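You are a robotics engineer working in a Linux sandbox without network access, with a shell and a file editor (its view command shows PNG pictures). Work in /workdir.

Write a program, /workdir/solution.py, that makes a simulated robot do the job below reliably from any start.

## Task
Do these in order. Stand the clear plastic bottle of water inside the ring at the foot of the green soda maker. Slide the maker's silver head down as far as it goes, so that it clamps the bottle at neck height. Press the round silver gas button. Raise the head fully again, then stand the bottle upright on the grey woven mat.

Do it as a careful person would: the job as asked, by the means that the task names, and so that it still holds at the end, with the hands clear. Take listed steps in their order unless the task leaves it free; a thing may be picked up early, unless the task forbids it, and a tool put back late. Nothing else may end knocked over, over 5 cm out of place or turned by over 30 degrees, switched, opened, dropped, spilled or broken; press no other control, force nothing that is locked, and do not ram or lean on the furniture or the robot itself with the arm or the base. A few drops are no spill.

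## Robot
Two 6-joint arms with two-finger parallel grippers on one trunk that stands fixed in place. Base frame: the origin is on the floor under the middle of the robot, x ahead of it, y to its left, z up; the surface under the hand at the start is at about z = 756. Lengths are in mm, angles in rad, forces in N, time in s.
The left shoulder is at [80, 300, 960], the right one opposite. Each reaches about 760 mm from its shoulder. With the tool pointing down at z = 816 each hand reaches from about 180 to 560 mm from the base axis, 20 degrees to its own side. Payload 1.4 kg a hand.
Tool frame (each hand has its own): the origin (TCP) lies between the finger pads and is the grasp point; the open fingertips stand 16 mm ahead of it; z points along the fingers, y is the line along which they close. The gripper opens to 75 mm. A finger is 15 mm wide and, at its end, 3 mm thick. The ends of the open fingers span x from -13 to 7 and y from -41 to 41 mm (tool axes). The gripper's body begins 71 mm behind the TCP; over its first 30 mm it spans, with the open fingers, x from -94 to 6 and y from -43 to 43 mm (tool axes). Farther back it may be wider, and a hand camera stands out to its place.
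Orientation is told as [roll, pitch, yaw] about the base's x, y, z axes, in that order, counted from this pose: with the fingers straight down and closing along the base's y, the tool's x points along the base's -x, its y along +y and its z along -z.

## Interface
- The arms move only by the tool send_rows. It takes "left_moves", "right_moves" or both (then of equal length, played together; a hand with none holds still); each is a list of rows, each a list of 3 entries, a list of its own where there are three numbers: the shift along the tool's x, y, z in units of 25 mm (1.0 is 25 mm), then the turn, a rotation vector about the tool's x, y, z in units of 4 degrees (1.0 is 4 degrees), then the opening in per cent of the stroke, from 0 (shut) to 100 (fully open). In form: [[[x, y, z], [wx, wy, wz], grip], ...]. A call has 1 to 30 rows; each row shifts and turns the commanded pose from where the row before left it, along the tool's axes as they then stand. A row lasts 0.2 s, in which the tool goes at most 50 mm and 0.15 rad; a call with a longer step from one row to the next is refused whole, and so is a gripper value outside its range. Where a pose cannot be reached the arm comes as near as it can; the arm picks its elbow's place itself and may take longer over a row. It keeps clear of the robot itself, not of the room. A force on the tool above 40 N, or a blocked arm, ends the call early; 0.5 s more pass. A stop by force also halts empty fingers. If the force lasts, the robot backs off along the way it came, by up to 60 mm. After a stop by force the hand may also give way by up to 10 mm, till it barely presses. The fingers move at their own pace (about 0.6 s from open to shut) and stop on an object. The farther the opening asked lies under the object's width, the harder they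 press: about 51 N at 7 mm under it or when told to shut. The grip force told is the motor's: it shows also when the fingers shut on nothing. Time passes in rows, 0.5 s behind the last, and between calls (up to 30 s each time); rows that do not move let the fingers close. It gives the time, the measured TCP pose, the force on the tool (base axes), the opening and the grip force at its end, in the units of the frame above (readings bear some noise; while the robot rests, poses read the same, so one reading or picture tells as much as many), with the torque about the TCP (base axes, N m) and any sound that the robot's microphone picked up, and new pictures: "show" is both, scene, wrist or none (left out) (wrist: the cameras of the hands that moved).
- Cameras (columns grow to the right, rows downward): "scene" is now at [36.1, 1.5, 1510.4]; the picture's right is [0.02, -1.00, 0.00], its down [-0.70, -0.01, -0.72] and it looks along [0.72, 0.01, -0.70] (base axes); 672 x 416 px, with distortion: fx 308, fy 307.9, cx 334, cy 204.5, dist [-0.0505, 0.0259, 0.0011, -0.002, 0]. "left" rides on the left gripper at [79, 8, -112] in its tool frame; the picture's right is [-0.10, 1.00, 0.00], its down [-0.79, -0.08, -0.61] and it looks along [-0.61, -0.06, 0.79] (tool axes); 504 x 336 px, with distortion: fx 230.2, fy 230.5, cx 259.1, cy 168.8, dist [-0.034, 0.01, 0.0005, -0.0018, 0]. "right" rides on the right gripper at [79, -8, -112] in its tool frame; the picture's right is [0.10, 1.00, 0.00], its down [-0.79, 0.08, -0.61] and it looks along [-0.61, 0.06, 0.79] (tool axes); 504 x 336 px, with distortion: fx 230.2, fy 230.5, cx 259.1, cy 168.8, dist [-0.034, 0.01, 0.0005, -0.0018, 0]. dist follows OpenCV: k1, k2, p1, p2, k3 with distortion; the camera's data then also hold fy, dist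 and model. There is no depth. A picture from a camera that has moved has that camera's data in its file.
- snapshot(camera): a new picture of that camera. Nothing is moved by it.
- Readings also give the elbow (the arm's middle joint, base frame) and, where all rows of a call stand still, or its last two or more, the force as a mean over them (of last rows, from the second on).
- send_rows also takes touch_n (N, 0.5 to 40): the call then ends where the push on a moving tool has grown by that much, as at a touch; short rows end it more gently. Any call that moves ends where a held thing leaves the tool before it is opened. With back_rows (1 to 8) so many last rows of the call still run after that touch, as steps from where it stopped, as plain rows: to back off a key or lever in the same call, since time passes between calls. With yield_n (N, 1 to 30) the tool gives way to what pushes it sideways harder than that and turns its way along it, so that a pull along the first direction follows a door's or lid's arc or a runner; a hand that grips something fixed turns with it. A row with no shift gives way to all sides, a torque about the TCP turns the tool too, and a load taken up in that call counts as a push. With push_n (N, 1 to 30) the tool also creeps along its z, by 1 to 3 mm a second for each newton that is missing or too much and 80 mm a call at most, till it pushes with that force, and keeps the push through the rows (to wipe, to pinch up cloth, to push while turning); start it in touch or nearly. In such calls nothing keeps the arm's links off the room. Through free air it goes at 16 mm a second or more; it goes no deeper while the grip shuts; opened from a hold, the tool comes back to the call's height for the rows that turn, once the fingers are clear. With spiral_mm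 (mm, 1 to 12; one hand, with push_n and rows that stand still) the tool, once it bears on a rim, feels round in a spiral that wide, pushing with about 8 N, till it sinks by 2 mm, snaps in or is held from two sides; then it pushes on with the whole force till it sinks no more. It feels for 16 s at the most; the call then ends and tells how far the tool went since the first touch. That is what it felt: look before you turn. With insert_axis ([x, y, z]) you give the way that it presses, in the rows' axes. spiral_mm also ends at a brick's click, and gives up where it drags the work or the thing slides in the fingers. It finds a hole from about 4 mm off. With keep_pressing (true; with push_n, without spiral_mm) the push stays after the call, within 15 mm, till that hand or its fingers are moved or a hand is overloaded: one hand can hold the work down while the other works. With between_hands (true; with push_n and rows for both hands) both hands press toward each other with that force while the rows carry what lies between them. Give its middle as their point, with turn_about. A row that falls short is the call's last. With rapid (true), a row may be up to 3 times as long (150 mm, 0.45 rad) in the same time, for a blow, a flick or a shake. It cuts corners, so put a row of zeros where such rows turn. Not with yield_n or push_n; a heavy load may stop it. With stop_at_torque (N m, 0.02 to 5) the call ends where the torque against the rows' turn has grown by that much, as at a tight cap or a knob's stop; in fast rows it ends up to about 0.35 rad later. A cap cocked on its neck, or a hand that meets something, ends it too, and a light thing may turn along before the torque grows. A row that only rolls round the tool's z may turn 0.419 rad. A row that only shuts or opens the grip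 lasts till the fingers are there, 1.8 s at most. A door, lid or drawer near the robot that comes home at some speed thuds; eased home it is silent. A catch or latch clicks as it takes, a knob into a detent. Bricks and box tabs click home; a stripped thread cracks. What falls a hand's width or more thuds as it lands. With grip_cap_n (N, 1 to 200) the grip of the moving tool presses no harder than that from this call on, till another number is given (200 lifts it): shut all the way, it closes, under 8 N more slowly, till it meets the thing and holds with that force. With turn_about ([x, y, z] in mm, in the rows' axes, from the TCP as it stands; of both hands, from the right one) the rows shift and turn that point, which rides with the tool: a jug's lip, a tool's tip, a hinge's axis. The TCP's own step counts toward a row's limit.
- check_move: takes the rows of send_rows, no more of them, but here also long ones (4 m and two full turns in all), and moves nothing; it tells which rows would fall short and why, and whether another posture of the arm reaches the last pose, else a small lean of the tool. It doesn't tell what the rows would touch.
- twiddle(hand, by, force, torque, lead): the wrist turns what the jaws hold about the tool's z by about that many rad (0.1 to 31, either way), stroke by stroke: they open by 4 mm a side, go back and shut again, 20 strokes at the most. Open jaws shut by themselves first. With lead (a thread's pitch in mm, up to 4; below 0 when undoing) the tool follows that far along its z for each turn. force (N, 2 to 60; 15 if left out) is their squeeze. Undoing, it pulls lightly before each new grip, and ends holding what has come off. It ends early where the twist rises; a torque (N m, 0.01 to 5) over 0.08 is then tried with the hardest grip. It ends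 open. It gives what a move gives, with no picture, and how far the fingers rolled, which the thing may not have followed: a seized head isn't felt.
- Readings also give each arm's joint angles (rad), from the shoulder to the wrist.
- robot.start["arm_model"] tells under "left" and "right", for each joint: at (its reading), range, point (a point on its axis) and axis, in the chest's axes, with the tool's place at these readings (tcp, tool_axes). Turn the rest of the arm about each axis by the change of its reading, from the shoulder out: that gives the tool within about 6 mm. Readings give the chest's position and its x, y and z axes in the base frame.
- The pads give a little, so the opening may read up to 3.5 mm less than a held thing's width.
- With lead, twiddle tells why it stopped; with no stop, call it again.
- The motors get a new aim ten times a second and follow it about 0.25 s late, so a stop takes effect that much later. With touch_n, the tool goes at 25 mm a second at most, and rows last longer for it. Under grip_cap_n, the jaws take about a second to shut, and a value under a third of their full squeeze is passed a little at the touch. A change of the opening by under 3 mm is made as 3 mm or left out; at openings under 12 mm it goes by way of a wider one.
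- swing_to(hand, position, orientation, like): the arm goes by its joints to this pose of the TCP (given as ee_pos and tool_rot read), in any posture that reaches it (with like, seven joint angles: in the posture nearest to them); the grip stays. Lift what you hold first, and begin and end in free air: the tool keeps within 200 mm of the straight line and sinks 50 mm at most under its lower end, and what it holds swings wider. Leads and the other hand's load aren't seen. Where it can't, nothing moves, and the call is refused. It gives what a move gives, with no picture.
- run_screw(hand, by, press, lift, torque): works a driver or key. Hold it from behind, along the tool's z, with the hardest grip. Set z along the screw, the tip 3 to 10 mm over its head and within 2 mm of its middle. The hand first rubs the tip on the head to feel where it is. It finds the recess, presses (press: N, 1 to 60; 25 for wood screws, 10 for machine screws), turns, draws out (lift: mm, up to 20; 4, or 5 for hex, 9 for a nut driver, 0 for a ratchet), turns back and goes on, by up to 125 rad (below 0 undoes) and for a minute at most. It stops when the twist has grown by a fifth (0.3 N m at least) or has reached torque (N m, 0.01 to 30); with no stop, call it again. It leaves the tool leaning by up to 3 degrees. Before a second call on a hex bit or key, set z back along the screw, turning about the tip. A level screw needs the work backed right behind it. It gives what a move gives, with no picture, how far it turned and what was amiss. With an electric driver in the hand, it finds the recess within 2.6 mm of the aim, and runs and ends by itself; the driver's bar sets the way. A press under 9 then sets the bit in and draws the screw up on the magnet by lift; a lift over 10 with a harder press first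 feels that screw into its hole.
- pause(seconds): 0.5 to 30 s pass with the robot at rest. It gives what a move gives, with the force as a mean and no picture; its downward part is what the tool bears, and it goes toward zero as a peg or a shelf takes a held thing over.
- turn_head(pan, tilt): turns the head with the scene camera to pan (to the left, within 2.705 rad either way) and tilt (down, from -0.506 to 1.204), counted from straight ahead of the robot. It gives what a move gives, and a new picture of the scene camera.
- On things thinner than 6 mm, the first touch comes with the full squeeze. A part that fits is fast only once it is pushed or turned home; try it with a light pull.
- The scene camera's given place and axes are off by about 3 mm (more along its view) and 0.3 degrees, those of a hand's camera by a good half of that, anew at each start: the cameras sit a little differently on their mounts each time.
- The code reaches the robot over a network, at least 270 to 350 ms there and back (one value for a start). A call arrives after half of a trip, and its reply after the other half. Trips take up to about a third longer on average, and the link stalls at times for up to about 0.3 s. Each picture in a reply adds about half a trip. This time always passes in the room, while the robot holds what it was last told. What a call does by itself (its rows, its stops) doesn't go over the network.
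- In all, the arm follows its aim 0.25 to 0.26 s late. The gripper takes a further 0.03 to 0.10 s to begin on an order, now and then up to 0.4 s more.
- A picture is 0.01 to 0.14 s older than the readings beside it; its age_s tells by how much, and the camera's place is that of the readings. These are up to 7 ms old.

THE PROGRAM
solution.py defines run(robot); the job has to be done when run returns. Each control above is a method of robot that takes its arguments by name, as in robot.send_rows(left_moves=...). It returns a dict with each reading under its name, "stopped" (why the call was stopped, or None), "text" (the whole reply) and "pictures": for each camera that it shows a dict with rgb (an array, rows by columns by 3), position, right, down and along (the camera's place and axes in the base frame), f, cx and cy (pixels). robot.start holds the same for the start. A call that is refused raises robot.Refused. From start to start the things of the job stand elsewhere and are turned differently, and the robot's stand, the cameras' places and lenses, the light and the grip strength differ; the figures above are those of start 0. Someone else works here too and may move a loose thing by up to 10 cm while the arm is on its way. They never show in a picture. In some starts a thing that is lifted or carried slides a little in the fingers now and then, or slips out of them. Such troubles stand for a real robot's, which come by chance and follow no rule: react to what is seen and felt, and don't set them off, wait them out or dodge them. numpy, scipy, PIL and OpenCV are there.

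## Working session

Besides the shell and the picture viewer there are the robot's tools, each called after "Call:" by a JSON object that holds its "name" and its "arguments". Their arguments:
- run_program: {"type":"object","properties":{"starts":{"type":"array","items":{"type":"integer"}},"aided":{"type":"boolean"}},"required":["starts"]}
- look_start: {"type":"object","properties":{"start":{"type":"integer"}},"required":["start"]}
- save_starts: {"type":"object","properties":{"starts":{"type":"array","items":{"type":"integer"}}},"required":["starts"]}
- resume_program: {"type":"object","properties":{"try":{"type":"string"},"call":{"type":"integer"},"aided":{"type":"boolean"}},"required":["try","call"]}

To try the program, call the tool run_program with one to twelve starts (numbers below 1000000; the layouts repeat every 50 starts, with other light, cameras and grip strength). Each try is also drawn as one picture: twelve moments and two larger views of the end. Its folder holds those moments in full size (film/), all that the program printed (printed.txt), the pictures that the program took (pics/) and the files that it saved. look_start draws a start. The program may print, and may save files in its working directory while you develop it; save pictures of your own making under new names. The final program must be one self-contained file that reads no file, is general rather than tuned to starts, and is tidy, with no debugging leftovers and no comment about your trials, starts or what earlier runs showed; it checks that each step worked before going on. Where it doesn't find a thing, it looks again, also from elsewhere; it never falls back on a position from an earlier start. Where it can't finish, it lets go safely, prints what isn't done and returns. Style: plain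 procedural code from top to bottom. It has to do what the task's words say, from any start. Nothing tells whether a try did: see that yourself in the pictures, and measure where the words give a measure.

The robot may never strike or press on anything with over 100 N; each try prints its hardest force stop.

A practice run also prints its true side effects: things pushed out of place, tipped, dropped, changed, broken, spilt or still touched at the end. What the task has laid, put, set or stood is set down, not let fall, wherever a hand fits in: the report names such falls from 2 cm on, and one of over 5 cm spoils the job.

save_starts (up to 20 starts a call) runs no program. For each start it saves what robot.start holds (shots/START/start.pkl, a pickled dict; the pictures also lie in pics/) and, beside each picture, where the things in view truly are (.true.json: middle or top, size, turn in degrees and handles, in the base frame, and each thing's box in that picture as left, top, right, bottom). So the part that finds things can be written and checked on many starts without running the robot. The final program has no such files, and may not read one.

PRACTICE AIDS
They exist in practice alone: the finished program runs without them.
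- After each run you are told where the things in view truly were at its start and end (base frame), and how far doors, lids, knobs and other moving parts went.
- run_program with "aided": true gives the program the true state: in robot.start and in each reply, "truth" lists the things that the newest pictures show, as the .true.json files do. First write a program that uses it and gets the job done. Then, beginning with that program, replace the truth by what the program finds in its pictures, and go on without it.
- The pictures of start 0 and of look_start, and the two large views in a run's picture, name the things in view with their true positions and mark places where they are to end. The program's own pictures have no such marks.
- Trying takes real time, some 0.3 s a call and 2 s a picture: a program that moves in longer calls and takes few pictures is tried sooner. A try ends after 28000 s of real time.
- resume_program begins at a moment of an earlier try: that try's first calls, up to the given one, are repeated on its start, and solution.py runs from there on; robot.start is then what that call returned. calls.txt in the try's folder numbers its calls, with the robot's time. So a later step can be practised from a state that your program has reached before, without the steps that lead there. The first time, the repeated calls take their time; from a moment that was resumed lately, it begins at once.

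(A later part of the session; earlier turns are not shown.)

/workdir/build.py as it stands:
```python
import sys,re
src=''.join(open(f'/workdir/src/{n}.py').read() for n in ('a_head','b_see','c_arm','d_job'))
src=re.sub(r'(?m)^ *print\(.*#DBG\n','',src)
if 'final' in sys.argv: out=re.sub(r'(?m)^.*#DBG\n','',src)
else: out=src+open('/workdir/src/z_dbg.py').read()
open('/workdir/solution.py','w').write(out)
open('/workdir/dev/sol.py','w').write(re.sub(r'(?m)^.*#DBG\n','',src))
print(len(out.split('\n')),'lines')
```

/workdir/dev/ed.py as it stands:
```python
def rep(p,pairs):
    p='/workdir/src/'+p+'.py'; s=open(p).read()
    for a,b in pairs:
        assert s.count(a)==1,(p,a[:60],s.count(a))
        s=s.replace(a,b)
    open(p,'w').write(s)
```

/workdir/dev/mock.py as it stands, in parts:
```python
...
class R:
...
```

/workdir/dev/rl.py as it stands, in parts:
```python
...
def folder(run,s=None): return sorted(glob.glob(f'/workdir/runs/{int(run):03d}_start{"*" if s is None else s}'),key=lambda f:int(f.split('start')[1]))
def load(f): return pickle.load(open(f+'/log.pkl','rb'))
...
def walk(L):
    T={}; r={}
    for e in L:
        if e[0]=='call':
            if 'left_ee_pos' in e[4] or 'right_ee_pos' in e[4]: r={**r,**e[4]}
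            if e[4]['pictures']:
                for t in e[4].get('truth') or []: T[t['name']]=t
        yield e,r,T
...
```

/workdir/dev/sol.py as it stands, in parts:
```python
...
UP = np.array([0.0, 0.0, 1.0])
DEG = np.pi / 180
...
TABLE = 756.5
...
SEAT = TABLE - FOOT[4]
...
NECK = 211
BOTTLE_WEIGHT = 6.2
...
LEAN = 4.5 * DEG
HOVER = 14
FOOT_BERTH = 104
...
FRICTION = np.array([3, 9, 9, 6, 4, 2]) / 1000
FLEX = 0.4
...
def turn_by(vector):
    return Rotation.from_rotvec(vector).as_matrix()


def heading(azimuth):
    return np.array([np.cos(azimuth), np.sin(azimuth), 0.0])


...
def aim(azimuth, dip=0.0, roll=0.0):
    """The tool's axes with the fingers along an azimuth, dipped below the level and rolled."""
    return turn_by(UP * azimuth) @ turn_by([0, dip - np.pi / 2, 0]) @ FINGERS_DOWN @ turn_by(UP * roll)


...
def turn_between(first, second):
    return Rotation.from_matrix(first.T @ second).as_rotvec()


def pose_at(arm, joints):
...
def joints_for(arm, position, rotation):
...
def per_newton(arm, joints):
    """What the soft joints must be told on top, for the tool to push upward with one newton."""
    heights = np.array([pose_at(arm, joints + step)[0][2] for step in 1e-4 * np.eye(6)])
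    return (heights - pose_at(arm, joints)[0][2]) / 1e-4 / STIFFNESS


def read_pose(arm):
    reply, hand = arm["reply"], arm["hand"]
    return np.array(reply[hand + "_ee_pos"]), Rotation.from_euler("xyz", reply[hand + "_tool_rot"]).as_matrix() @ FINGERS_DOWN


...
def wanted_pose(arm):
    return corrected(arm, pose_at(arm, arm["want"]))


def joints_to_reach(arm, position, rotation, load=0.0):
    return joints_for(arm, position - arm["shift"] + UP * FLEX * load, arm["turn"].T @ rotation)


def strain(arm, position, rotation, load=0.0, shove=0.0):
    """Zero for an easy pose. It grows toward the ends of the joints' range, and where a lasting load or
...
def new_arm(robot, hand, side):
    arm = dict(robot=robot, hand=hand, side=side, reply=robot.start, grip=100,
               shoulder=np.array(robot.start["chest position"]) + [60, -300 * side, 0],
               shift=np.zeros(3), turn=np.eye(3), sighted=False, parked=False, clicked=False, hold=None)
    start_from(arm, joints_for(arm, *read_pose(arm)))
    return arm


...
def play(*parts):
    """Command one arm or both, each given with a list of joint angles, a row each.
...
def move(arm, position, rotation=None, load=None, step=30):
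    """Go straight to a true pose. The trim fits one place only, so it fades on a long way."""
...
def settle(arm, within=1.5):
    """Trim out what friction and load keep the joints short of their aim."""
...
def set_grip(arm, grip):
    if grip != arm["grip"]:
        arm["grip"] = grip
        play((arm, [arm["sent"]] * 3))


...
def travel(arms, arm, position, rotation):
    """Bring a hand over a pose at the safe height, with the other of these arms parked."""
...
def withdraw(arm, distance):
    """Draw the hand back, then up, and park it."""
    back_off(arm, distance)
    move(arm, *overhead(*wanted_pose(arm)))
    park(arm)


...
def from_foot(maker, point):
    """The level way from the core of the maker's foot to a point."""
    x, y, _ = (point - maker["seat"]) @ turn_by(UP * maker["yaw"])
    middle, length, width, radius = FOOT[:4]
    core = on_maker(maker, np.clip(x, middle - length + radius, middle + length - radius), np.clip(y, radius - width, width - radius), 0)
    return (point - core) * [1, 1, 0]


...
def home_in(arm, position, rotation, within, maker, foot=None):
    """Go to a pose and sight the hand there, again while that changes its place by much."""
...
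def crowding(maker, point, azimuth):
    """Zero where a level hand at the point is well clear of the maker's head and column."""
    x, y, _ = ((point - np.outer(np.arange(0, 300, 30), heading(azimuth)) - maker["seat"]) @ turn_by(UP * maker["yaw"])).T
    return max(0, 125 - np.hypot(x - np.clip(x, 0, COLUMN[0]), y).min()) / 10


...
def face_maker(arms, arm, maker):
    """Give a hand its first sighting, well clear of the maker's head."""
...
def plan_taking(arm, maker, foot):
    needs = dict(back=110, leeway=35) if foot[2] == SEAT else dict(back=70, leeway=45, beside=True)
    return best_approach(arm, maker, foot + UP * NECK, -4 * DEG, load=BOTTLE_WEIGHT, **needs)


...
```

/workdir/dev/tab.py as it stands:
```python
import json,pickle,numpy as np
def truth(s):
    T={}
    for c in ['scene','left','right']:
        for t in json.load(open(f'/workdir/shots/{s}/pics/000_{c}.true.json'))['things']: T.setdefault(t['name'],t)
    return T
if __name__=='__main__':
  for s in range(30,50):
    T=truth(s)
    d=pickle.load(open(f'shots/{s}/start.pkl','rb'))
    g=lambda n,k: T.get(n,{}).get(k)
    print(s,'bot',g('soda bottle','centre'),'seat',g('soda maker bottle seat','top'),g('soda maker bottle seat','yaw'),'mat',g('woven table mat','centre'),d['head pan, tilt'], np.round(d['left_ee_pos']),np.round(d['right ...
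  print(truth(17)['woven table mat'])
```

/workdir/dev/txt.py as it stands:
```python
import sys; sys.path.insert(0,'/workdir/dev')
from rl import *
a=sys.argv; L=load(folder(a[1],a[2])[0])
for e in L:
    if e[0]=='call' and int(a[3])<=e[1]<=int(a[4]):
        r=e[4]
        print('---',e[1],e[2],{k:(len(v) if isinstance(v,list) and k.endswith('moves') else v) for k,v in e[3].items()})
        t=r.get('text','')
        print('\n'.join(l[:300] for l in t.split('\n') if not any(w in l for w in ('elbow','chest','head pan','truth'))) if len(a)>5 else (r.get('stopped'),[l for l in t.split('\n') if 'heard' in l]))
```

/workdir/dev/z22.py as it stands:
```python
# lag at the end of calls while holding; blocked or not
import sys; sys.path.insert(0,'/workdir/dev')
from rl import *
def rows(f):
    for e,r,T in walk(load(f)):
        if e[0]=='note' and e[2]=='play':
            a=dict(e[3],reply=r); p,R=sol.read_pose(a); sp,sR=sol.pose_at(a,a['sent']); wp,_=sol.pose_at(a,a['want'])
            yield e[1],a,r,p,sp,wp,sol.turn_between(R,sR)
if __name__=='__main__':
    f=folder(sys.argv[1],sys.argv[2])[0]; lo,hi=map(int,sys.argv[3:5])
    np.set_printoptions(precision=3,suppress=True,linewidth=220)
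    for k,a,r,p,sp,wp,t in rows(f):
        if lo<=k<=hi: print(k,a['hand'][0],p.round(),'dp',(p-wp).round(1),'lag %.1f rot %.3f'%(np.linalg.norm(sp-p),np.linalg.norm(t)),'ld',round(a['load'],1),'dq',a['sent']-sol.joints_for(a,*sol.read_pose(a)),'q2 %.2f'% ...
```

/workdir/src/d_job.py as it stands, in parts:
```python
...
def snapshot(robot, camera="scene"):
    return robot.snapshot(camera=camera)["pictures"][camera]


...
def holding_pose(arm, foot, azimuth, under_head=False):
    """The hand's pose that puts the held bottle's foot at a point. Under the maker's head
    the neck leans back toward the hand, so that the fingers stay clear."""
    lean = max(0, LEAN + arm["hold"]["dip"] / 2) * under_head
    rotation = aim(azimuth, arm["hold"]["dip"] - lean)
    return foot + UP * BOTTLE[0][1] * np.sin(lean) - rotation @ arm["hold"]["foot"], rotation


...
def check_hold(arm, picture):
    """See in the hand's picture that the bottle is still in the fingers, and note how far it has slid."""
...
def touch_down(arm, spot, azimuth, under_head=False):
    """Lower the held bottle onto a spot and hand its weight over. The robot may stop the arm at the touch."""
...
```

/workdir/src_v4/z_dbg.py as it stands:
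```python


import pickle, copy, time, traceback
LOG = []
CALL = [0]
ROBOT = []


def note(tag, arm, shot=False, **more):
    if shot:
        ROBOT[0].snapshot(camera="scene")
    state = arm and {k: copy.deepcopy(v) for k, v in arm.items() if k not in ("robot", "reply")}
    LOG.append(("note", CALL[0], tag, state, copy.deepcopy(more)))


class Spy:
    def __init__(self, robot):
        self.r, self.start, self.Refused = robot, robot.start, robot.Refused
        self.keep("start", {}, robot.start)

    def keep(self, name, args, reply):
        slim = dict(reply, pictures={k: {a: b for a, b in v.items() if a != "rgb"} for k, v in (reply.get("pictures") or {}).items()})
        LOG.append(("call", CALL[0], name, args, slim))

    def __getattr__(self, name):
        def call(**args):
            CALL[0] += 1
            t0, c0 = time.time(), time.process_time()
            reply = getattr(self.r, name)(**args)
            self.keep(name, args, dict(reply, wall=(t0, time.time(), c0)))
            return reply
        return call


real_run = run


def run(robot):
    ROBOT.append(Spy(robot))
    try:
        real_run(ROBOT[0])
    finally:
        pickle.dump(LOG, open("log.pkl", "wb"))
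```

```bash
cd /workdir && cat > dev/z25.py <<'E'
import sys; sys.path.insert(0,'/workdir/dev')
from rl import *
from sol import *
for s,call in((123,154),(118,129),(116,None),(165,None)):
  f=folder(27,s)[0]; step=''
  for e,r,T in walk(load(f)):
    if e[0]!='note': continue
    _,k,tag,a,more=e
    if tag=='step': step=more['name']
    if tag=='maker': m=more['maker']
    if tag=='bottle': foot=more['foot']
    if tag=='plan' and 'mat' in step and (call is None or k==call):
        c,az,dip=plan_taking(a,m,foot); print(s,k,a['hand'],more['cost'],a['shift'],turn_between(np.eye(3),a['turn'])/DEG,foot,'take',c,az/DEG,dip/DEG)
        for azd in range(-80,-9,10):
            q=joints_to_reach(a,foot+UP*NECK,aim(azd*DEG,-4*DEG)); t=q+6.2*per_newton(a,q)
            print('   ',azd,round(np.linalg.norm(pose_at(a,t)[0]-pose_at(a,q)[0]),1),round(strain(a,foot+UP*NECK,aim(azd*DEG,-4*DEG),6.2),1),(q*100).round())
E
python dev/z25.py
```

```text
123 154 left 7.817570422958891 [-1.   7.7 -3.4] [ 3.3  5.5 -1.9] [566.8 -73.9 776.5] take 2.7509631218595816 -79.2273538528928 -4.0
    -80 58.2 1.2 [ -43.   91.  144. -102.  -93.  -11.]
    -70 65.0 3.6 [ -47.   84.  158. -106.  -72.   -7.]
    -60 71.3 11.1 [ -52.   79.  168. -109.  -50.   -4.]
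    -50 75.8 16.6 [ -58.   75.  175. -111.  -26.   -1.]
    -40 77.7 18.8 [ -64.   74.  177. -113.   -3.    1.]
    -30 76.4 17.3 [ -70.   75.  176. -112.   21.    3.]
    -20 72.3 12.4 [ -76.   78.  170. -111.   44.    6.]
    -10 66.3 5.2 [ -81.   83.  161. -109.   66.    9.]
118 129 left 2.4094421936148938 [0. 0. 0.] [0. 0. 0.] [569.2 -78.4 776.5] take 2.1663332591352757 -80.71615172833741 -4.0
    -80 56.3 0.9 [-42.  90. 138. -84. -98. -10.]
    -70 63.5 2.3 [-45.  81. 154. -88. -77.  -7.]
    -60 70.3 9.9 [-50.  75. 165. -91. -55.  -4.]
    -50 75.6 16.3 [-56.  71. 172. -93. -32.  -2.]
    -40 78.3 19.5 [-62.  69. 175. -94.  -8.  -1.]
    -30 77.7 18.9 [-68.  69. 175. -94.  16.   1.]
    -20 74.1 14.5 [-74.  72. 170. -93.  39.   3.]
    -10 68.2 7.4 [-79.  77. 162. -90.  62.   5.]
116 117 left 2.7557483872932385 [-8.6  9.9  8. ] [ 1.2 -1.7 -0.4] [563.8 -67.  776.5] take 2.3532548868823087 -79.2308253876993 -4.0
    -80 56.2 0.8 [-41.  93. 138. -89. -97. -16.]
    -70 63.3 2.3 [-45.  84. 153. -91. -76. -11.]
    -60 70.1 9.8 [-49.  78. 164. -93. -54.  -8.]
    -50 75.5 16.2 [-55.  73. 171. -94. -31.  -6.]
    -40 78.3 19.5 [-61.  71. 174. -94.  -8.  -4.]
    -30 77.8 19.0 [-67.  71. 174. -93.  16.  -2.]
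    -20 74.3 14.8 [-73.  73. 169. -90.  39.  -1.]
    -10 68.5 7.8 [-79.  78. 161. -86.  62.   1.]
165 113 left 2.9527879283818868 [-10.2   7.2   8.1] [-0.4 -4.2 -2.8] [560.3 -64.1 776.5] take 2.415948501814069 -79.66034036440227 -4.0
    -80 56.8 1.0 [-41.  88. 143. -82. -93. -14.]
    -70 64.1 2.5 [-45.  79. 157. -84. -72. -10.]
    -60 70.8 10.6 [-50.  73. 167. -86. -50.  -7.]
    -50 75.8 16.6 [-56.  69. 173. -87. -27.  -5.]
    -40 78.0 19.2 [-62.  67. 176. -87.  -3.  -4.]
    -30 76.9 17.9 [-68.  68. 174. -85.  21.  -3.]
    -20 72.8 12.9 [-74.  70. 168. -82.  44.  -2.]
    -10 66.5 5.4 [-79.  75. 159. -77.  67.  -1.]
```

```bash
cd /workdir && cat > dev/z26.py <<'E'
import sys; sys.path.insert(0,'/workdir/dev')
from z22 import *
np.set_printoptions(precision=3,suppress=True,linewidth=220)
O=[]
for run in sys.argv[1:]:
  for f in folder(run):
    L=load(f); N={e[1]:len(e[3].get('left_moves') or e[3].get('right_moves') or []) for e in L if e[0]=='call'}
    prev={}
    for k,a,r,p,sp,wp,t in rows(f):
        h=a['hand']; q=sol.joints_for(a,*sol.read_pose(a))
        if a['hold'] is not None and a['load']>5 and h in prev and 'left the' not in str(r['stopped']):
            k0,p0,sp0,q0,s0,st0=prev[h]
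            lagw=np.linalg.norm(sp-wp)
            O.append((lagw,f[-12:],k,N[k],'B' if r['stopped'] else '-','lag0 %.0f lag1 %.0f'%(np.linalg.norm(sp0-p0),np.linalg.norm(sp-p)),'cmd',(sp-sp0).round(),'mv',(p-p0).round(),'dq',(a['sent']-a['want'])[1:4],(a['sent']-q)[1:4],str(r['stopped'])[:18]))
        prev[h]=(k,p,sp,q,a['sent'],r['stopped'])
O.sort(key=lambda o:-o[0])
for o in O[:60]: print('%.0f'%o[0],*o[1:])
print([('%.0f'%o[0],o[1],o[2]) for o in O[60:] if o[4]=='B'],len(O))
E
python dev/z26.py 026 027
```

```text
89 027_start217 95 8 - lag0 92 lag1 76 cmd [-2. -0.  9.] mv [ 0. -2. 24.] dq [-0.07  -0.048 -0.122] [-0.069 -0.033 -0.09 ] None
87 027_start117 108 8 B lag0 97 lag1 102 cmd [-0. -1.  6.] mv [-3. -3.  2.] dq [-0.068 -0.048 -0.127] [-0.065 -0.081 -0.142] stopped in row 8 (
83 027_start167 128 20 B lag0 15 lag1 101 cmd [245.  -4.  63.] mv [206.  23. -12.] dq [-0.061  0.    -0.156] [ 0.002 -0.115 -0.144] stopped in row 20 
81 027_start117 107 7 B lag0 89 lag1 97 cmd [-3. -0.  9.] mv [0. 1. 0.] dq [-0.063 -0.044 -0.117] [-0.075 -0.056 -0.139] stopped in row 7 (
81 027_start167 86 8 B lag0 92 lag1 97 cmd [ 1. -1.  6.] mv [-2. -3.  1.] dq [-0.067 -0.046 -0.115] [-0.071 -0.073 -0.131] stopped in row 8 (
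81 027_start217 94 7 B lag0 80 lag1 92 cmd [ 2. -3. 12.] mv [ 1. -1. -0.] dq [-0.065 -0.045 -0.101] [-0.073 -0.054 -0.116] stopped in row 7 (
78 027_start217 45 8 B lag0 78 lag1 87 cmd [-1. -1.  8.] mv [ 0.  0. -1.] dq [-0.063 -0.047 -0.114] [-0.068 -0.064 -0.109] stopped in row 8 (
76 027_start217 145 2 B lag0 70 lag1 85 cmd [ 1. -3. 13.] mv [ 0. -1. -2.] dq [-0.069 -0.033 -0.104] [-0.08  -0.012 -0.169] stopped in row 2 (
76 027_start167 118 8 - lag0 85 lag1 49 cmd [ 0. -1.  5.] mv [ 2. -1. 41.] dq [-0.067 -0.045 -0.103] [-0.033 -0.051 -0.05 ] None
76 027_start117 140 7 - lag0 84 lag1 72 cmd [-1. -2.  7.] mv [-0.  0. 20.] dq [-0.062 -0.043 -0.108] [-0.06  -0.038 -0.103] None
75 027_start167 85 7 B lag0 84 lag1 92 cmd [-4.  0.  8.] mv [-1.  0.  1.] dq [-0.063 -0.043 -0.106] [-0.076 -0.049 -0.139] stopped in row 7 (
73 027_start117 106 7 B lag0 8 lag1 89 cmd [-1. -4. 97.] mv [ 0. -2.  1.] dq [-0.059 -0.041 -0.096] [-0.069 -0.052 -0.122] stopped in row 7 (
71 027_start167 117 7 B lag0 79 lag1 85 cmd [-3.  0.  8.] mv [0. 0. 2.] dq [-0.062 -0.042 -0.095] [-0.067 -0.058 -0.125] stopped in row 7 (
69 027_start217 44 7 B lag0 70 lag1 78 cmd [1. 0. 8.] mv [ 0. -0. -0.] dq [-0.057 -0.044 -0.093] [-0.058 -0.061 -0.101] stopped in row 7 (
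69 027_start217 93 7 B lag0 67 lag1 80 cmd [-4. -3. 14.] mv [-2. -1.  1.] dq [-0.06  -0.024 -0.103] [-0.075 -0.032 -0.091] stopped in row 7 (
69 027_start217 96 2 - lag0 76 lag1 63 cmd [ -2.   4. -20.] mv [-3.  1. -6.] dq [-0.067 -0.02  -0.088] [-0.06  -0.023 -0.069] None
69 027_start117 139 7 B lag0 9 lag1 84 cmd [ 1. -3. 94.] mv [2. 1. 1.] dq [-0.058 -0.04  -0.087] [-0.072 -0.048 -0.106] stopped in row 7 (
69 027_start165 130 2 - lag0 69 lag1 68 cmd [-1. -0.  3.] mv [-1. -0.  5.] dq [-0.065 -0.022 -0.114] [-0.063 -0.024 -0.115] None
68 026_start112 134 2 - lag0 65 lag1 67 cmd [ 3. -1.  9.] mv [ 2. -2.  7.] dq [-0.05  -0.052 -0.1  ] [-0.048 -0.053 -0.098] None
68 026_start104 138 2 - lag0 68 lag1 70 cmd [-0.  1.  8.] mv [0. 1. 6.] dq [-0.056 -0.032 -0.125] [-0.053 -0.037 -0.135] None
68 027_start167 84 7 B lag0 4 lag1 84 cmd [ 4. -4. 89.] mv [ 1. -2.  1.] dq [-0.058 -0.04  -0.086] [-0.075 -0.047 -0.104] stopped in row 7 (
67 027_start217 42 7 - lag0 68 lag1 66 cmd [ -3. -10.   8.] mv [-4. -7. 10.] dq [-0.06  -0.024 -0.102] [-0.056 -0.043 -0.061] None
67 027_start119 135 2 - lag0 69 lag1 68 cmd [-2. -1.  3.] mv [-1. -1.  4.] dq [-0.058 -0.021 -0.123] [-0.058 -0.019 -0.132] None
67 027_start217 79 2 - lag0 68 lag1 65 cmd [-2. -2.  5.] mv [-1. -1.  8.] dq [-0.058 -0.036 -0.114] [-0.057 -0.032 -0.118] None
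66 027_start217 155 7 - lag0 70 lag1 33 cmd [ 2.  1. 13.] mv [ 3. -3. 50.] dq [-0.058 -0.041 -0.101] [-0.02  -0.046 -0.014] None
66 027_start117 141 2 - lag0 72 lag1 61 cmd [ -0.   0. -10.] mv [-1. -0.  1.] dq [-0.058 -0.032 -0.096] [-0.057 -0.026 -0.086] None
66 026_start109 135 2 - lag0 67 lag1 67 cmd [ 0. -0.  2.] mv [1. 0. 3.] dq [-0.063 -0.02  -0.117] [-0.064 -0.022 -0.112] None
66 027_start217 131 2 - lag0 69 lag1 68 cmd [-4. -1.  5.] mv [-2. -0.  6.] dq [-0.063 -0.036 -0.096] [-0.067 -0.032 -0.104] None
66 027_start123 173 2 B lag0 69 lag1 83 cmd [-2.  1.  6.] mv [-2. -0. -8.] dq [-0.061 -0.022 -0.119] [-0.075 -0.032 -0.145] stopped in row 2 (
65 027_start165 129 2 - lag0 67 lag1 69 cmd [-0. -1.  5.] mv [ 0. -0.  3.] dq [-0.061 -0.021 -0.112] [-0.067 -0.021 -0.115] None
65 027_start116 133 2 - lag0 67 lag1 64 cmd [-1.  0.  7.] mv [-1.  0. 10.] dq [-0.063 -0.024 -0.108] [-0.058 -0.027 -0.113] None
65 027_start118 149 2 - lag0 66 lag1 64 cmd [-1. -1.  2.] mv [-1. -1.  4.] dq [-0.064 -0.021 -0.103] [-0.066 -0.02  -0.094] None
64 026_start111 140 2 - lag0 63 lag1 63 cmd [0. 1. 5.] mv [-0.  1.  6.] dq [-0.051 -0.04  -0.131] [-0.049 -0.039 -0.128] None
64 027_start119 134 7 - lag0 5 lag1 69 cmd [-3. 16. 86.] mv [-1.  9. 14.] dq [-0.054 -0.023 -0.117] [-0.06  -0.021 -0.126] None
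64 027_start167 116 7 B lag0 6 lag1 79 cmd [ 5. -5. 86.] mv [ 1. -1.  1.] dq [-0.057 -0.039 -0.075] [-0.071 -0.047 -0.097] stopped in row 7 (
64 026_start109 134 2 - lag0 66 lag1 67 cmd [1. 1. 5.] mv [0. 1. 4.] dq [-0.061 -0.02  -0.114] [-0.065 -0.02  -0.118] None
64 027_start217 146 7 B lag0 85 lag1 73 cmd [ -3.  -6. -12.] mv [-10. -10.  -0.] dq [-0.059 -0.022 -0.094] [-0.053 -0.064 -0.07 ] stopped in row 7 (
64 027_start217 147 7 - lag0 73 lag1 51 cmd [3. 0. 0.] mv [ 6. -0. 22.] dq [-0.046 -0.044 -0.091] [-0.034 -0.052 -0.038] None
63 027_start217 144 2 - lag0 57 lag1 70 cmd [-3. -2.  9.] mv [-2.  1. -4.] dq [-0.064 -0.009 -0.103] [-0.068 -0.02  -0.105] None
63 027_start217 89 2 - lag0 64 lag1 63 cmd [-1. -0.  3.] mv [ 0. -0.  4.] dq [-0.064 -0.042 -0.067] [-0.064 -0.038 -0.078] None
63 027_start217 91 14 - lag0 63 lag1 58 cmd [-27. 125.   1.] mv [-25. 126.   6.] dq [-0.043 -0.042 -0.091] [-0.044 -0.023 -0.099] None
63 027_start217 98 6 - lag0 58 lag1 62 cmd [ 17. -46.   2.] mv [ 19. -44.  -2.] dq [-0.058 -0.022 -0.097] [-0.061 -0.025 -0.079] None
62 027_start118 148 2 - lag0 64 lag1 66 cmd [ 1. -1.  4.] mv [0. 0. 2.] dq [-0.061 -0.022 -0.099] [-0.066 -0.021 -0.104] None
62 026_start106 136 2 - lag0 62 lag1 65 cmd [-1. -0.  6.] mv [-0.  1.  4.] dq [-0.056 -0.028 -0.114] [-0.057 -0.031 -0.119] None
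62 027_start217 40 14 - lag0 56 lag1 56 cmd [-25. 123.  10.] mv [-28. 122.  10.] dq [-0.043 -0.042 -0.089] [-0.031 -0.042 -0.098] None
62 026_start105 135 2 - lag0 62 lag1 64 cmd [-1. -0.  6.] mv [-1.  1.  4.] dq [-0.055 -0.027 -0.115] [-0.053 -0.031 -0.123] None
62 027_start217 78 7 - lag0 5 lag1 68 cmd [ 1. -2. 83.] mv [ 2.  1. 10.] dq [-0.053 -0.039 -0.091] [-0.06  -0.038 -0.107] None
62 027_start117 155 14 - lag0 36 lag1 47 cmd [-43. 121.  25.] mv [-38. 123.  14.] dq [-0.042 -0.041 -0.087] [-0.019 -0.047 -0.076] None
62 027_start122 162 2 - lag0 63 lag1 64 cmd [-1. -1.  6.] mv [-1. -0.  5.] dq [-0.057 -0.026 -0.112] [-0.059 -0.028 -0.115] None
62 027_start217 43 6 B lag0 66 lag1 70 cmd [ 18. -39.  -6.] mv [ 14. -38. -10.] dq [-0.058 -0.022 -0.096] [-0.059 -0.05  -0.076] stopped in row 6 (
61 027_start118 153 2 - lag0 58 lag1 62 cmd [ 1. -1. 10.] mv [-1. -1.  6.] dq [-0.056 -0.038 -0.094] [-0.057 -0.039 -0.091] None
61 027_start217 130 7 - lag0 7 lag1 69 cmd [ 2. -2. 84.] mv [3. 0. 9.] dq [-0.054 -0.039 -0.084] [-0.067 -0.037 -0.089] None
61 027_start120 129 2 - lag0 62 lag1 63 cmd [-0.  2.  3.] mv [-1.  2.  2.] dq [-0.058 -0.016 -0.119] [-0.06  -0.018 -0.123] None
61 027_start165 128 7 - lag0 6 lag1 67 cmd [-2. 14. 83.] mv [-2. 10. 11.] dq [-0.055 -0.022 -0.105] [-0.064 -0.02  -0.116] None
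61 026_start115 67 2 - lag0 58 lag1 59 cmd [ 2. -1.  7.] mv [ 2. -2.  5.] dq [-0.054 -0.04  -0.106] [-0.054 -0.037 -0.106] None
61 027_start217 88 2 - lag0 62 lag1 64 cmd [-1. -1.  4.] mv [-0. -0.  2.] dq [-0.061 -0.04  -0.068] [-0.066 -0.043 -0.066] None
60 027_start121 141 26 - lag0 28 lag1 55 cmd [ 18. 349.  38.] mv [ 18. 343.  10.] dq [-0.036 -0.041 -0.109] [-0.021 -0.051 -0.103] None
60 026_start113 111 2 - lag0 59 lag1 61 cmd [ 0. -1.  4.] mv [1. 0. 2.] dq [-0.046 -0.04  -0.119] [-0.046 -0.041 -0.123] None
60 027_start165 134 2 - lag0 61 lag1 62 cmd [-2. -4.  6.] mv [-2. -2.  5.] dq [-0.06  -0.028 -0.091] [-0.062 -0.032 -0.087] None
60 027_start119 139 2 - lag0 62 lag1 59 cmd [-3. -1.  3.] mv [-2.  0.  6.] dq [-0.058 -0.016 -0.119] [-0.052 -0.017 -0.128] None
[('59', '027_start217', 41), ('55', '027_start217', 92), ('54', '027_start217', 154), ('46', '027_start217', 150)] 526
```

```bash
cd /workdir/dev && python - <<'E'
from ed import rep
rep('a_head',[
('''# The arm's six driven joints: their range, their stiffness in N mm per rad, and how far friction
# leaves them behind. Under a load the hand sags by FLEX mm per N more than the motors read.
LOWEST = np.array([-2.58, -1.53, 0.45, -1.53, -1.53, -2.06])
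HIGHEST = np.array([2.58, 2.05, 3.05, 1.53, 1.53, 2.06])
''','''# The arm's six driven joints: their range, kept short of singular poses, their stiffness in N mm per rad,
# and how far friction leaves them behind. Under a load the hand sags by FLEX mm per N more than the motors read.
LOWEST = np.array([-2.58, -1.53, 0.45, -1.53, -1.4, -2.06])
HIGHEST = np.array([2.58, 2.05, 3.05, 1.53, 1.4, 2.06])
'''),
('''SAFE_HEIGHT = 1115
''','''HAND_CAMERA = np.array([79, 0, -125])
TRUNK_CORNER = np.array([200, 460, 935])
SAFE_HEIGHT = 1115
'''),
])
rep('c_arm',[
('''    """Zero for an easy pose. It grows toward the ends of the joints' range, and where a lasting load or
    a brief shove makes the arm trail its command so far that the robot would take it for blocked."""
''','''    """Zero for an easy pose. It grows toward the ends of the joints' range, near the trunk, and where a lasting load
    or a brief shove makes the arm trail its command so far that the robot would take it for blocked."""
'''),
('''    trail = np.linalg.norm(pose_at(arm, told)[0] - reached) if load else 0
    blocked = max(0, trail - 52) / 5 + max(0, trail - 64) + 100 * max(0, abs(told - joints)[1] - 0.16)
    return 30 * max(0, 0.15 - room) + 200 * max(0, 0.03 - room) + missed / 3 + blocked
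''','''    cramped = (TRUNK_CORNER - abs(position + rotation @ HAND_CAMERA)).min()
    trail = np.linalg.norm(pose_at(arm, told)[0] - reached) if load else 0
    blocked = max(0, trail - 52) / 5 + max(0, trail - 64) + 400 * max(0, abs(told - joints)[1] - (0.05 if load else 0.17))
    return 30 * max(0, 0.15 - room) + 200 * max(0, 0.03 - room) + (missed + max(0, cramped)) / 3 + blocked
'''),
('''    """Lead the tool through true poses while the load it is to bear and the joints' trim change evenly.
    Each joint is led by its friction. Where the wrist can't bend up far enough, the fingers dip."""
    loads = np.linspace(arm["load"], arm["load"] if load is None else load, len(poses) + 1)[1:]
    trims = np.linspace(arm["trim"], arm["trim"] if trim is None else trim, len(poses) + 1)[1:]
    path = []
    for (position, rotation), load, trim in zip(poses, loads, trims):
        across = np.cross(UP, rotation[:, 2])
        for dip in np.arange(0, 30) * DEG:
            want = joints_to_reach(arm, position, turn_by(across * dip) @ rotation, load)
            drag = np.clip(arm["drag"] + 3 * (want - arm["want"]), -FRICTION, FRICTION)
            told = want + load * per_newton(arm, want) + trim + drag
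            if told[3] > LOWEST[3]:
                break
        arm.update(want=want, load=load, trim=trim, drag=drag)
        path.append(told)
    play((arm, path))
''','''    """Lead the tool through true poses while the load it is to bear and the joints' trim change evenly.
    Each joint is led by its friction. Where the wrist can't bend far enough, the fingers dip."""
    loads = np.linspace(arm["load"], arm["load"] if load is None else load, len(poses) + 1)[1:]
    trims = np.linspace(arm["trim"], arm["trim"] if trim is None else trim, len(poses) + 1)[1:]
    want, drag, path = arm["want"], arm["drag"], []
    for (position, rotation), load, trim in zip(poses, loads, trims):
        across, last, last_drag = np.cross(UP, rotation[:, 2]), want, drag
        for dip in np.arange(0, 30) * DEG:
            want = joints_to_reach(arm, position, turn_by(across * dip) @ rotation, load)
            drag = np.clip(last_drag + 3 * (want - last), -FRICTION, FRICTION)
            told = want + load * per_newton(arm, want) + trim + drag
            if (abs(told) < HIGHEST)[3:].all():
                break
        else:
            raise RuntimeError("the wrist can't bend that far")
        path.append(told)
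    arm.update(want=want, load=load, trim=trim, drag=drag)
    play((arm, path))
'''),
])
rep('d_job',[
('''def best_approach(arm, maker, point, dip, back, load=0.0, shove=0.0, roll=0.0, slant=45, leeway=25, lower=0, beside=False):
    """The cost, azimuth and dip of the easiest way to a point from a stand-off behind it.
    The hand best comes in slantwise from its own side of the maker."""
''','''def hiding(maker, point, azimuth):
    """Zero where a level hand at the point leaves what it holds in sight of the head camera."""
    return max(0, 45 - abs(azimuth - np.arctan2(point[1], point[0])) / DEG) / 3


def best_approach(arm, maker, point, dip, back, load=0.0, shove=0.0, roll=0.0, slant=45, leeway=25, lower=0, avoid=None):
    """The cost, azimuth and dip of the easiest way to a point from a stand-off behind it.
    The hand best comes in slantwise from its own side of the maker. avoid gives a further cost."""
'''),
('(crowding(maker, point, azimuth) if beside else 0)','(avoid(maker, point, azimuth) if avoid else 0)'),
('dict(back=70, leeway=45, beside=True)','dict(back=70, leeway=45, avoid=crowding)'),
('''def take_bottle(robot''','''def plan_entering(arm, maker, dip):
    return best_approach(arm, maker, maker["seat"] + UP * (NECK + HOVER), dip / 2 - LEAN, 0, BOTTLE_WEIGHT, leeway=35, avoid=hiding)[:2]


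def take_bottle(robot'''),
('''    """The bottle's foot and the hand's azimuth along a way low over the table, round the maker's foot."""
    count = int(max(np.linalg.norm(goal - start) / 14, abs(azimuth - start_azimuth) / 0.06)) + 2
    way = []
    for share in np.linspace(0, 1, count + 1)[1:]:
        foot = np.r_[(start + (goal - start) * share)[:2], TABLE + HOVER]
        away = from_foot(maker, foot)
        foot = foot + away * max(0, FOOT_BERTH / np.linalg.norm(away) - 1)
        way.append((foot, start_azimuth + (azimuth - start_azimuth) * share))
    return way
''','''    """The bottle's foot and the hand's azimuth along a way low over the table, round the front of the maker's foot."""
    ends = ((maker["seat"] - [start, goal]) @ turn_by(UP * maker["yaw"])) @ [1, 1j, 0]
    first, last = np.c_[abs(ends), np.angle(ends), [start_azimuth, azimuth]]
    count = int(max(np.hypot(*(last - first)[:2] * [1, abs(ends).mean()]) / 14, abs(azimuth - start_azimuth) / 0.06)) + 2
    way = []
    for distance, bearing, azimuth in np.linspace(first, last, count + 1)[1:]:
        foot = np.r_[(maker["seat"] - distance * heading(maker["yaw"] + bearing))[:2], TABLE + HOVER]
        away = from_foot(maker, foot)
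        way.append((foot + away * max(0, FOOT_BERTH / (np.linalg.norm(away) + 1e-6) - 1), azimuth))
    return way
'''),
('''*plan_taking(arm, maker, maker["seat"])[:2], maker["seat"]))[0]''','''*plan_entering(arm, maker, 0), maker["seat"]))[0]'''),
('''        pitch = arm["hold"]["dip"] / 2 - LEAN
        taken, azimuth = azimuth, best_approach(arm, maker, maker["seat"] + UP * (NECK + HOVER), pitch, 40, BOTTLE_WEIGHT, leeway=35)[1]
''','''        taken, azimuth = azimuth, plan_entering(arm, maker, arm["hold"]["dip"])[1]
'''),
('''    face_maker(arms, arm, maker)
    travel(arms, arm, stand_off - 50 * heading(azimuth), rotation)
    set_grip(arm, 0)
    move(arm, stand_off + UP * 20 - 50 * heading(azimuth), rotation)
    home_in(arm, stand_off, rotation, 12, maker)
    move(arm, position + UP * 20, rotation, step=12)
''','''    lookout = np.r_[(position - 125 * heading(azimuth))[:2], SEAT + NECK], aim(azimuth, 18 * DEG, arm["side"] * np.pi / 2)
    face_maker(arms, arm, maker)
    travel(arms, arm, *lookout)
    set_grip(arm, 0)
    home_in(arm, *lookout, 14, maker)
    move(arm, position + UP * 40 - 80 * heading(azimuth), rotation)
    move(arm, position + UP * 20, rotation, step=12)
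'''),
('''    stand_off = position + UP * 35 - 65 * heading(azimuth)
''',''),
])
E
cd .. && python build.py && cd dev && cat > z27.py <<'E'
import mock,sol,sys,numpy as np
from sol import *
np.set_printoptions(precision=3,suppress=True,linewidth=220)
for n in (0,1,3,8,9,11,17):
    r=mock.R(n); m=r.m
    for h,side in(('left',-1),('right',1)):
        a=new_arm(r,h,side); c,az,dip=plan_taking(a,m,m['seat']); q=joints_to_reach(a,m['seat']+UP*NECK,aim(az,dip))
        print(n,h,round(c,1),round(az/DEG),6.2*per_newton(a,q),np.linalg.norm((m['seat']-a['shoulder'])[:2]).round())
E
python z27.py
```

```text
1226 lines
0 left 1.4 -80 [ 0.    -0.042 -0.029 -0.097  0.009  0.   ] 584.0
0 right 0.4 55 [ 0.    -0.037 -0.029 -0.114 -0.006  0.   ] 507.0
1 left 2.7 -80 [ 0.    -0.045 -0.031 -0.104  0.008  0.   ] 617.0
1 right 0.2 50 [ 0.    -0.035 -0.028 -0.113 -0.006  0.   ] 486.0
3 left 1.2 -75 [ 0.    -0.043 -0.029 -0.095  0.01   0.   ] 595.0
3 right 1.0 70 [ 0.    -0.042 -0.029 -0.096 -0.009  0.   ] 575.0
8 left 1.1 -70 [ 0.    -0.04  -0.029 -0.106  0.007  0.   ] 554.0
8 right 0.8 65 [ 0.    -0.039 -0.029 -0.107 -0.007  0.   ] 532.0
9 left 2.0 -80 [ 0.    -0.046 -0.03  -0.094  0.01   0.   ] 624.0
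9 right 0.6 60 [ 0.    -0.04  -0.029 -0.104 -0.008  0.   ] 552.0
11 left 3.3 -80 [ 0.    -0.048 -0.032 -0.1    0.008  0.   ] 654.0
11 right 0.4 55 [ 0.    -0.039 -0.028 -0.104 -0.008  0.   ] 533.0
17 left 3.7 -10 [ 0.    -0.025 -0.034 -0.121 -0.007  0.   ] 352.0
17 right 6.1 105 [ 0.    -0.052 -0.032 -0.094 -0.01   0.   ] 707.0
```

```bash
cd /workdir/dev && python - <<'E'
from ed import rep
rep('c_arm',[
('''    blocked = max(0, trail - 52) / 5 + max(0, trail - 64) + 400 * max(0, abs(told - joints)[1] - (0.05 if load else 0.17))
    return 30 * max(0, 0.15 - room) + 200 * max(0, 0.03 - room) + (missed + max(0, cramped)) / 3 + blocked
''','''    outstretched = np.linalg.norm((position - arm["shoulder"])[:2]) - 660 if load else 0
    blocked = max(0, trail - 52) / 5 + max(0, trail - 64) + 100 * max(0, abs(told - joints)[1] - 0.16)
    return 30 * max(0, 0.15 - room) + 200 * max(0, 0.03 - room) + (missed + max(0, cramped, outstretched)) / 3 + blocked
'''),
])
rep('d_job',[
('''def bear(arm, foot, azimuth, under_head=False, step=10):''','''def bear(arm, foot, azimuth, under_head=False, step=10, within=3):'''),
('''            return move(arm, *holding_pose(arm, foot, azimuth, under_head), BOTTLE_WEIGHT + extra, step)
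''','''            move(arm, *holding_pose(arm, foot, azimuth, under_head), BOTTLE_WEIGHT + extra, step)
            return settle(arm, within + 5 * extra)
'''),
('''    bear(arm, foot + UP * HOVER, azimuth, in_maker, 5)
    settle(arm, 3)
''','''    bear(arm, foot + UP * HOVER, azimuth, in_maker, 5)
'''),
('''    for point, under_head in ((maker["seat"] + (gate - maker["seat"]) / 3, True), (gate, False)):
        settle(arm, 3)
        bear(arm, point + UP * HOVER, azimuth, under_head)
    bear(arm, np.r_[gate[:2], TABLE + HOVER], azimuth)
''','''    bear(arm, maker["seat"] + (gate - maker["seat"]) / 3 + UP * HOVER, azimuth, True)
    bear(arm, gate + UP * HOVER, azimuth, within=10)
    bear(arm, np.r_[gate[:2], TABLE + HOVER], azimuth, within=10)
'''),
('''np.linalg.norm(offset) < 70)
        settle(arm, min(within, 3))
''','''np.linalg.norm(offset) < 70, within=min(within, 3))
'''),
('''        bear(arm, gate + UP * HOVER, azimuth)
        check_hold(arm, snapshot(robot, arm["hand"]))
        hover_over''','''        bear(arm, gate + UP * HOVER, azimuth, within=10)
        check_hold(arm, snapshot(robot, arm["hand"]))
        hover_over'''),
('''    settle(arm, 3)
    touch_down(arm, spot, azimuth)
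''','''    bear(arm, spot + UP * (HOVER - 3), azimuth)
    touch_down(arm, spot, azimuth)
'''),
('''    withdraw(arm, 80)
    arm.update(''','''    withdraw(arm, 80 if crowding(maker, wanted_pose(arm)[0], azimuth) else 0)
    arm.update('''),
])
E
cd .. && python build.py && cat > dev/z28.py <<'E'
# helper through and after the pushes
import sys; sys.path.insert(0,'/workdir/dev')
from z22 import *
np.set_printoptions(precision=0,suppress=True,linewidth=220)
for run in sys.argv[1:]:
  for f in folder(run):
    L=load(f); ks=[e[1] for e in L if e[0]=='note' and e[2]=='forked']
    if not ks: continue
    fork=[e[3]['hand'] for e in L if e[0]=='note' and e[2]=='forked'][0]
    o=[]
    for k,a,r,p,sp,wp,t in rows(f):
        if k>ks[0] and a['hand']!=fork and len(o)<12:
            if a['sent'][1]<-0.3: break
            o.append('%s%s'%((p-sp).round(),'B'+r['stopped'].split('(')[1][0] if r['stopped'] else ''))
    print(f[-12:],*o)
E
python dev/z28.py 026 027; python dev/txt.py 027 123 110 117 | cut -c1-250
```

```text
1225 lines
026_start104 [ 6. -5. 17.] [ 6. -4. 18.] [ 6. -4. 18.] [ -3.   3. -12.] [-3.  0. -9.] [  1.  -1. -10.]
026_start105 [ 6. -5. 18.] [ 5. -6. 18.] [-3. -0. -8.] [-4. -1. -9.] [  1.  -1. -11.]
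026_start106 [ 6. -5. 15.] [ 6. -5. 15.] [ 6. -4. 15.] [ 6. -5. 15.] [ 5. -5. 15.] [ -4.   1. -12.] [-2.  0. -6.] [ 2. -1. -8.]
026_start107 [12. -7. 27.] [12. -7. 27.] [12. -7. 27.] [12. -7. 27.] [12. -7. 28.] [12. -6. 27.] [12. -7. 27.] [ 1.  1. -4.] [-1. -1. -6.] [ 2. -1. -6.]
026_start108 [-1. -8. 12.] [-2. -9. 12.] [-13.  -4. -14.] [-11.  -3. -12.] [ -3.  -3. -12.]
026_start109 [ 7. -6. 21.] [ 7. -6. 21.] [-3.  0. -9.] [-4. -2. -7.] [-0. -1. -8.]
026_start110 [ 14. -10.  35.] [14. -9. 35.] [14. -9. 35.] [14. -9. 35.] [ 10. -10.  36.]Br [ 13. -11.  34.] [  1.   2. -14.] [ -3.   0. -12.] [  8. -10. -13.]
026_start111 [ 16. -11.  46.] [ 17. -10.  45.] [ 17. -10.  46.] [ 1.  1. -7.] [-1. -0. -9.] [  1.  -2. -11.]
026_start112 [15. -6. 36.] [15. -6. 37.] [-0.  1. -7.] [-3. -1. -6.] [ 2. -1. -8.]
026_start113 [ 7. -8. 23.] [ 6. -9. 23.] [-5. -3. -7.] [-5. -2. -8.] [-2. -3. -8.]
026_start114 [ 9. -5. 21.] [ 9. -5. 21.] [ 9. -5. 21.] [ 8. -6. 21.] [ -6.   2. -12.] [-4.  0. -7.] [ 4. -0. -7.]
027_start116 [11. -6. 28.] [11. -5. 28.] [10. -7. 28.] [11. -6. 27.] [-1.  1. -9.] [ 1.  1. -8.] [  1.   1. -11.]
027_start117 [ 7. 11. 33.] [ 7. 11. 33.] [ 7. 11. 33.] [ 7. 11. 33.] [-0. -2. -9.] [-2.  1. -9.] [  2.   4. -10.]
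027_start118 [18. -7. 43.] [-0.  0. -1.] [ 0.  2. -3.] [5. 1. 8.] [ 9.  0. 12.]Br [ 7.  2. 28.]Br [ -3.   3. -16.] [-16.   2. -24.]Bl [ 7. -2. -1.] [ 3.  2. -1.]
027_start119 [10. -6. 24.] [10. -6. 24.] [ 9. -7. 24.] [ 9. -7. 24.] [ 9. -7. 24.] [ 8. -8. 24.] [ 8. -8. 24.] [ 0. -0. -5.] [-1. -2. -7.] [ 1. -3. -8.]
027_start120 [14. -8. 33.] [14. -8. 33.] [14. -9. 33.] [14. -9. 33.] [-0.  1. -5.] [-1. -1. -5.] [ 1. -0. -8.]
027_start121 [14. -9. 35.] [13. -9. 35.] [14. -9. 35.] [-1.  0. -6.] [-2. -1. -7.] [ 0. -1. -7.]
027_start122 [13. -7. 26.] [13. -6. 26.] [13. -7. 26.] [ 1.  3. -8.] [-1.  0. -7.] [ 1. -3. -8.]
027_start123 [13. -6. 35.] [13. -6. 35.] [13. -6. 35.] [13. -6. 35.] [11. -6. 36.]Br [11. -9. 41.]Br [ 9. -9. 43.]Br [ -5.   4. -33.] [ -3.  -0. -22.] [ 16. -13. -25.]
027_start165 [ 6. -5. 19.] [ 6. -4. 19.] [-1.  2. -8.] [-2. -0. -6.] [  2.  -1. -10.]
--- 110 send_rows {'right_moves': 16, 'left_moves': 16, 'show': 'none'}
(None, [])
--- 111 send_rows {'right_moves': 18, 'left_moves': 18, 'show': 'none'}
('stopped in row 9 (right hand): the arm was blocked (hand on something outside); the commanded pose is now the measured one', [])
--- 112 send_rows {'right_moves': 19, 'left_moves': 19, 'show': 'none'}
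('stopped in row 9 (right hand): the arm was blocked (hand on something outside); the commanded pose is now the measured one', [])
--- 113 send_rows {'right_moves': 19, 'left_moves': 19, 'show': 'none'}
('stopped in row 9 (right hand): the arm was blocked (hand on something outside); the commanded pose is now the measured one', ['heard: click'])
--- 114 send_rows {'right_moves': 2, 'show': 'none'}
(None, [])
--- 115 send_rows {'right_moves': 10, 'show': 'none'}
(None, [])
--- 116 send_rows {'left_moves': 5, 'show': 'none'}
(None, [])
--- 117 send_rows {'left_moves': 9, 'show': 'none'}
(None, [])
```

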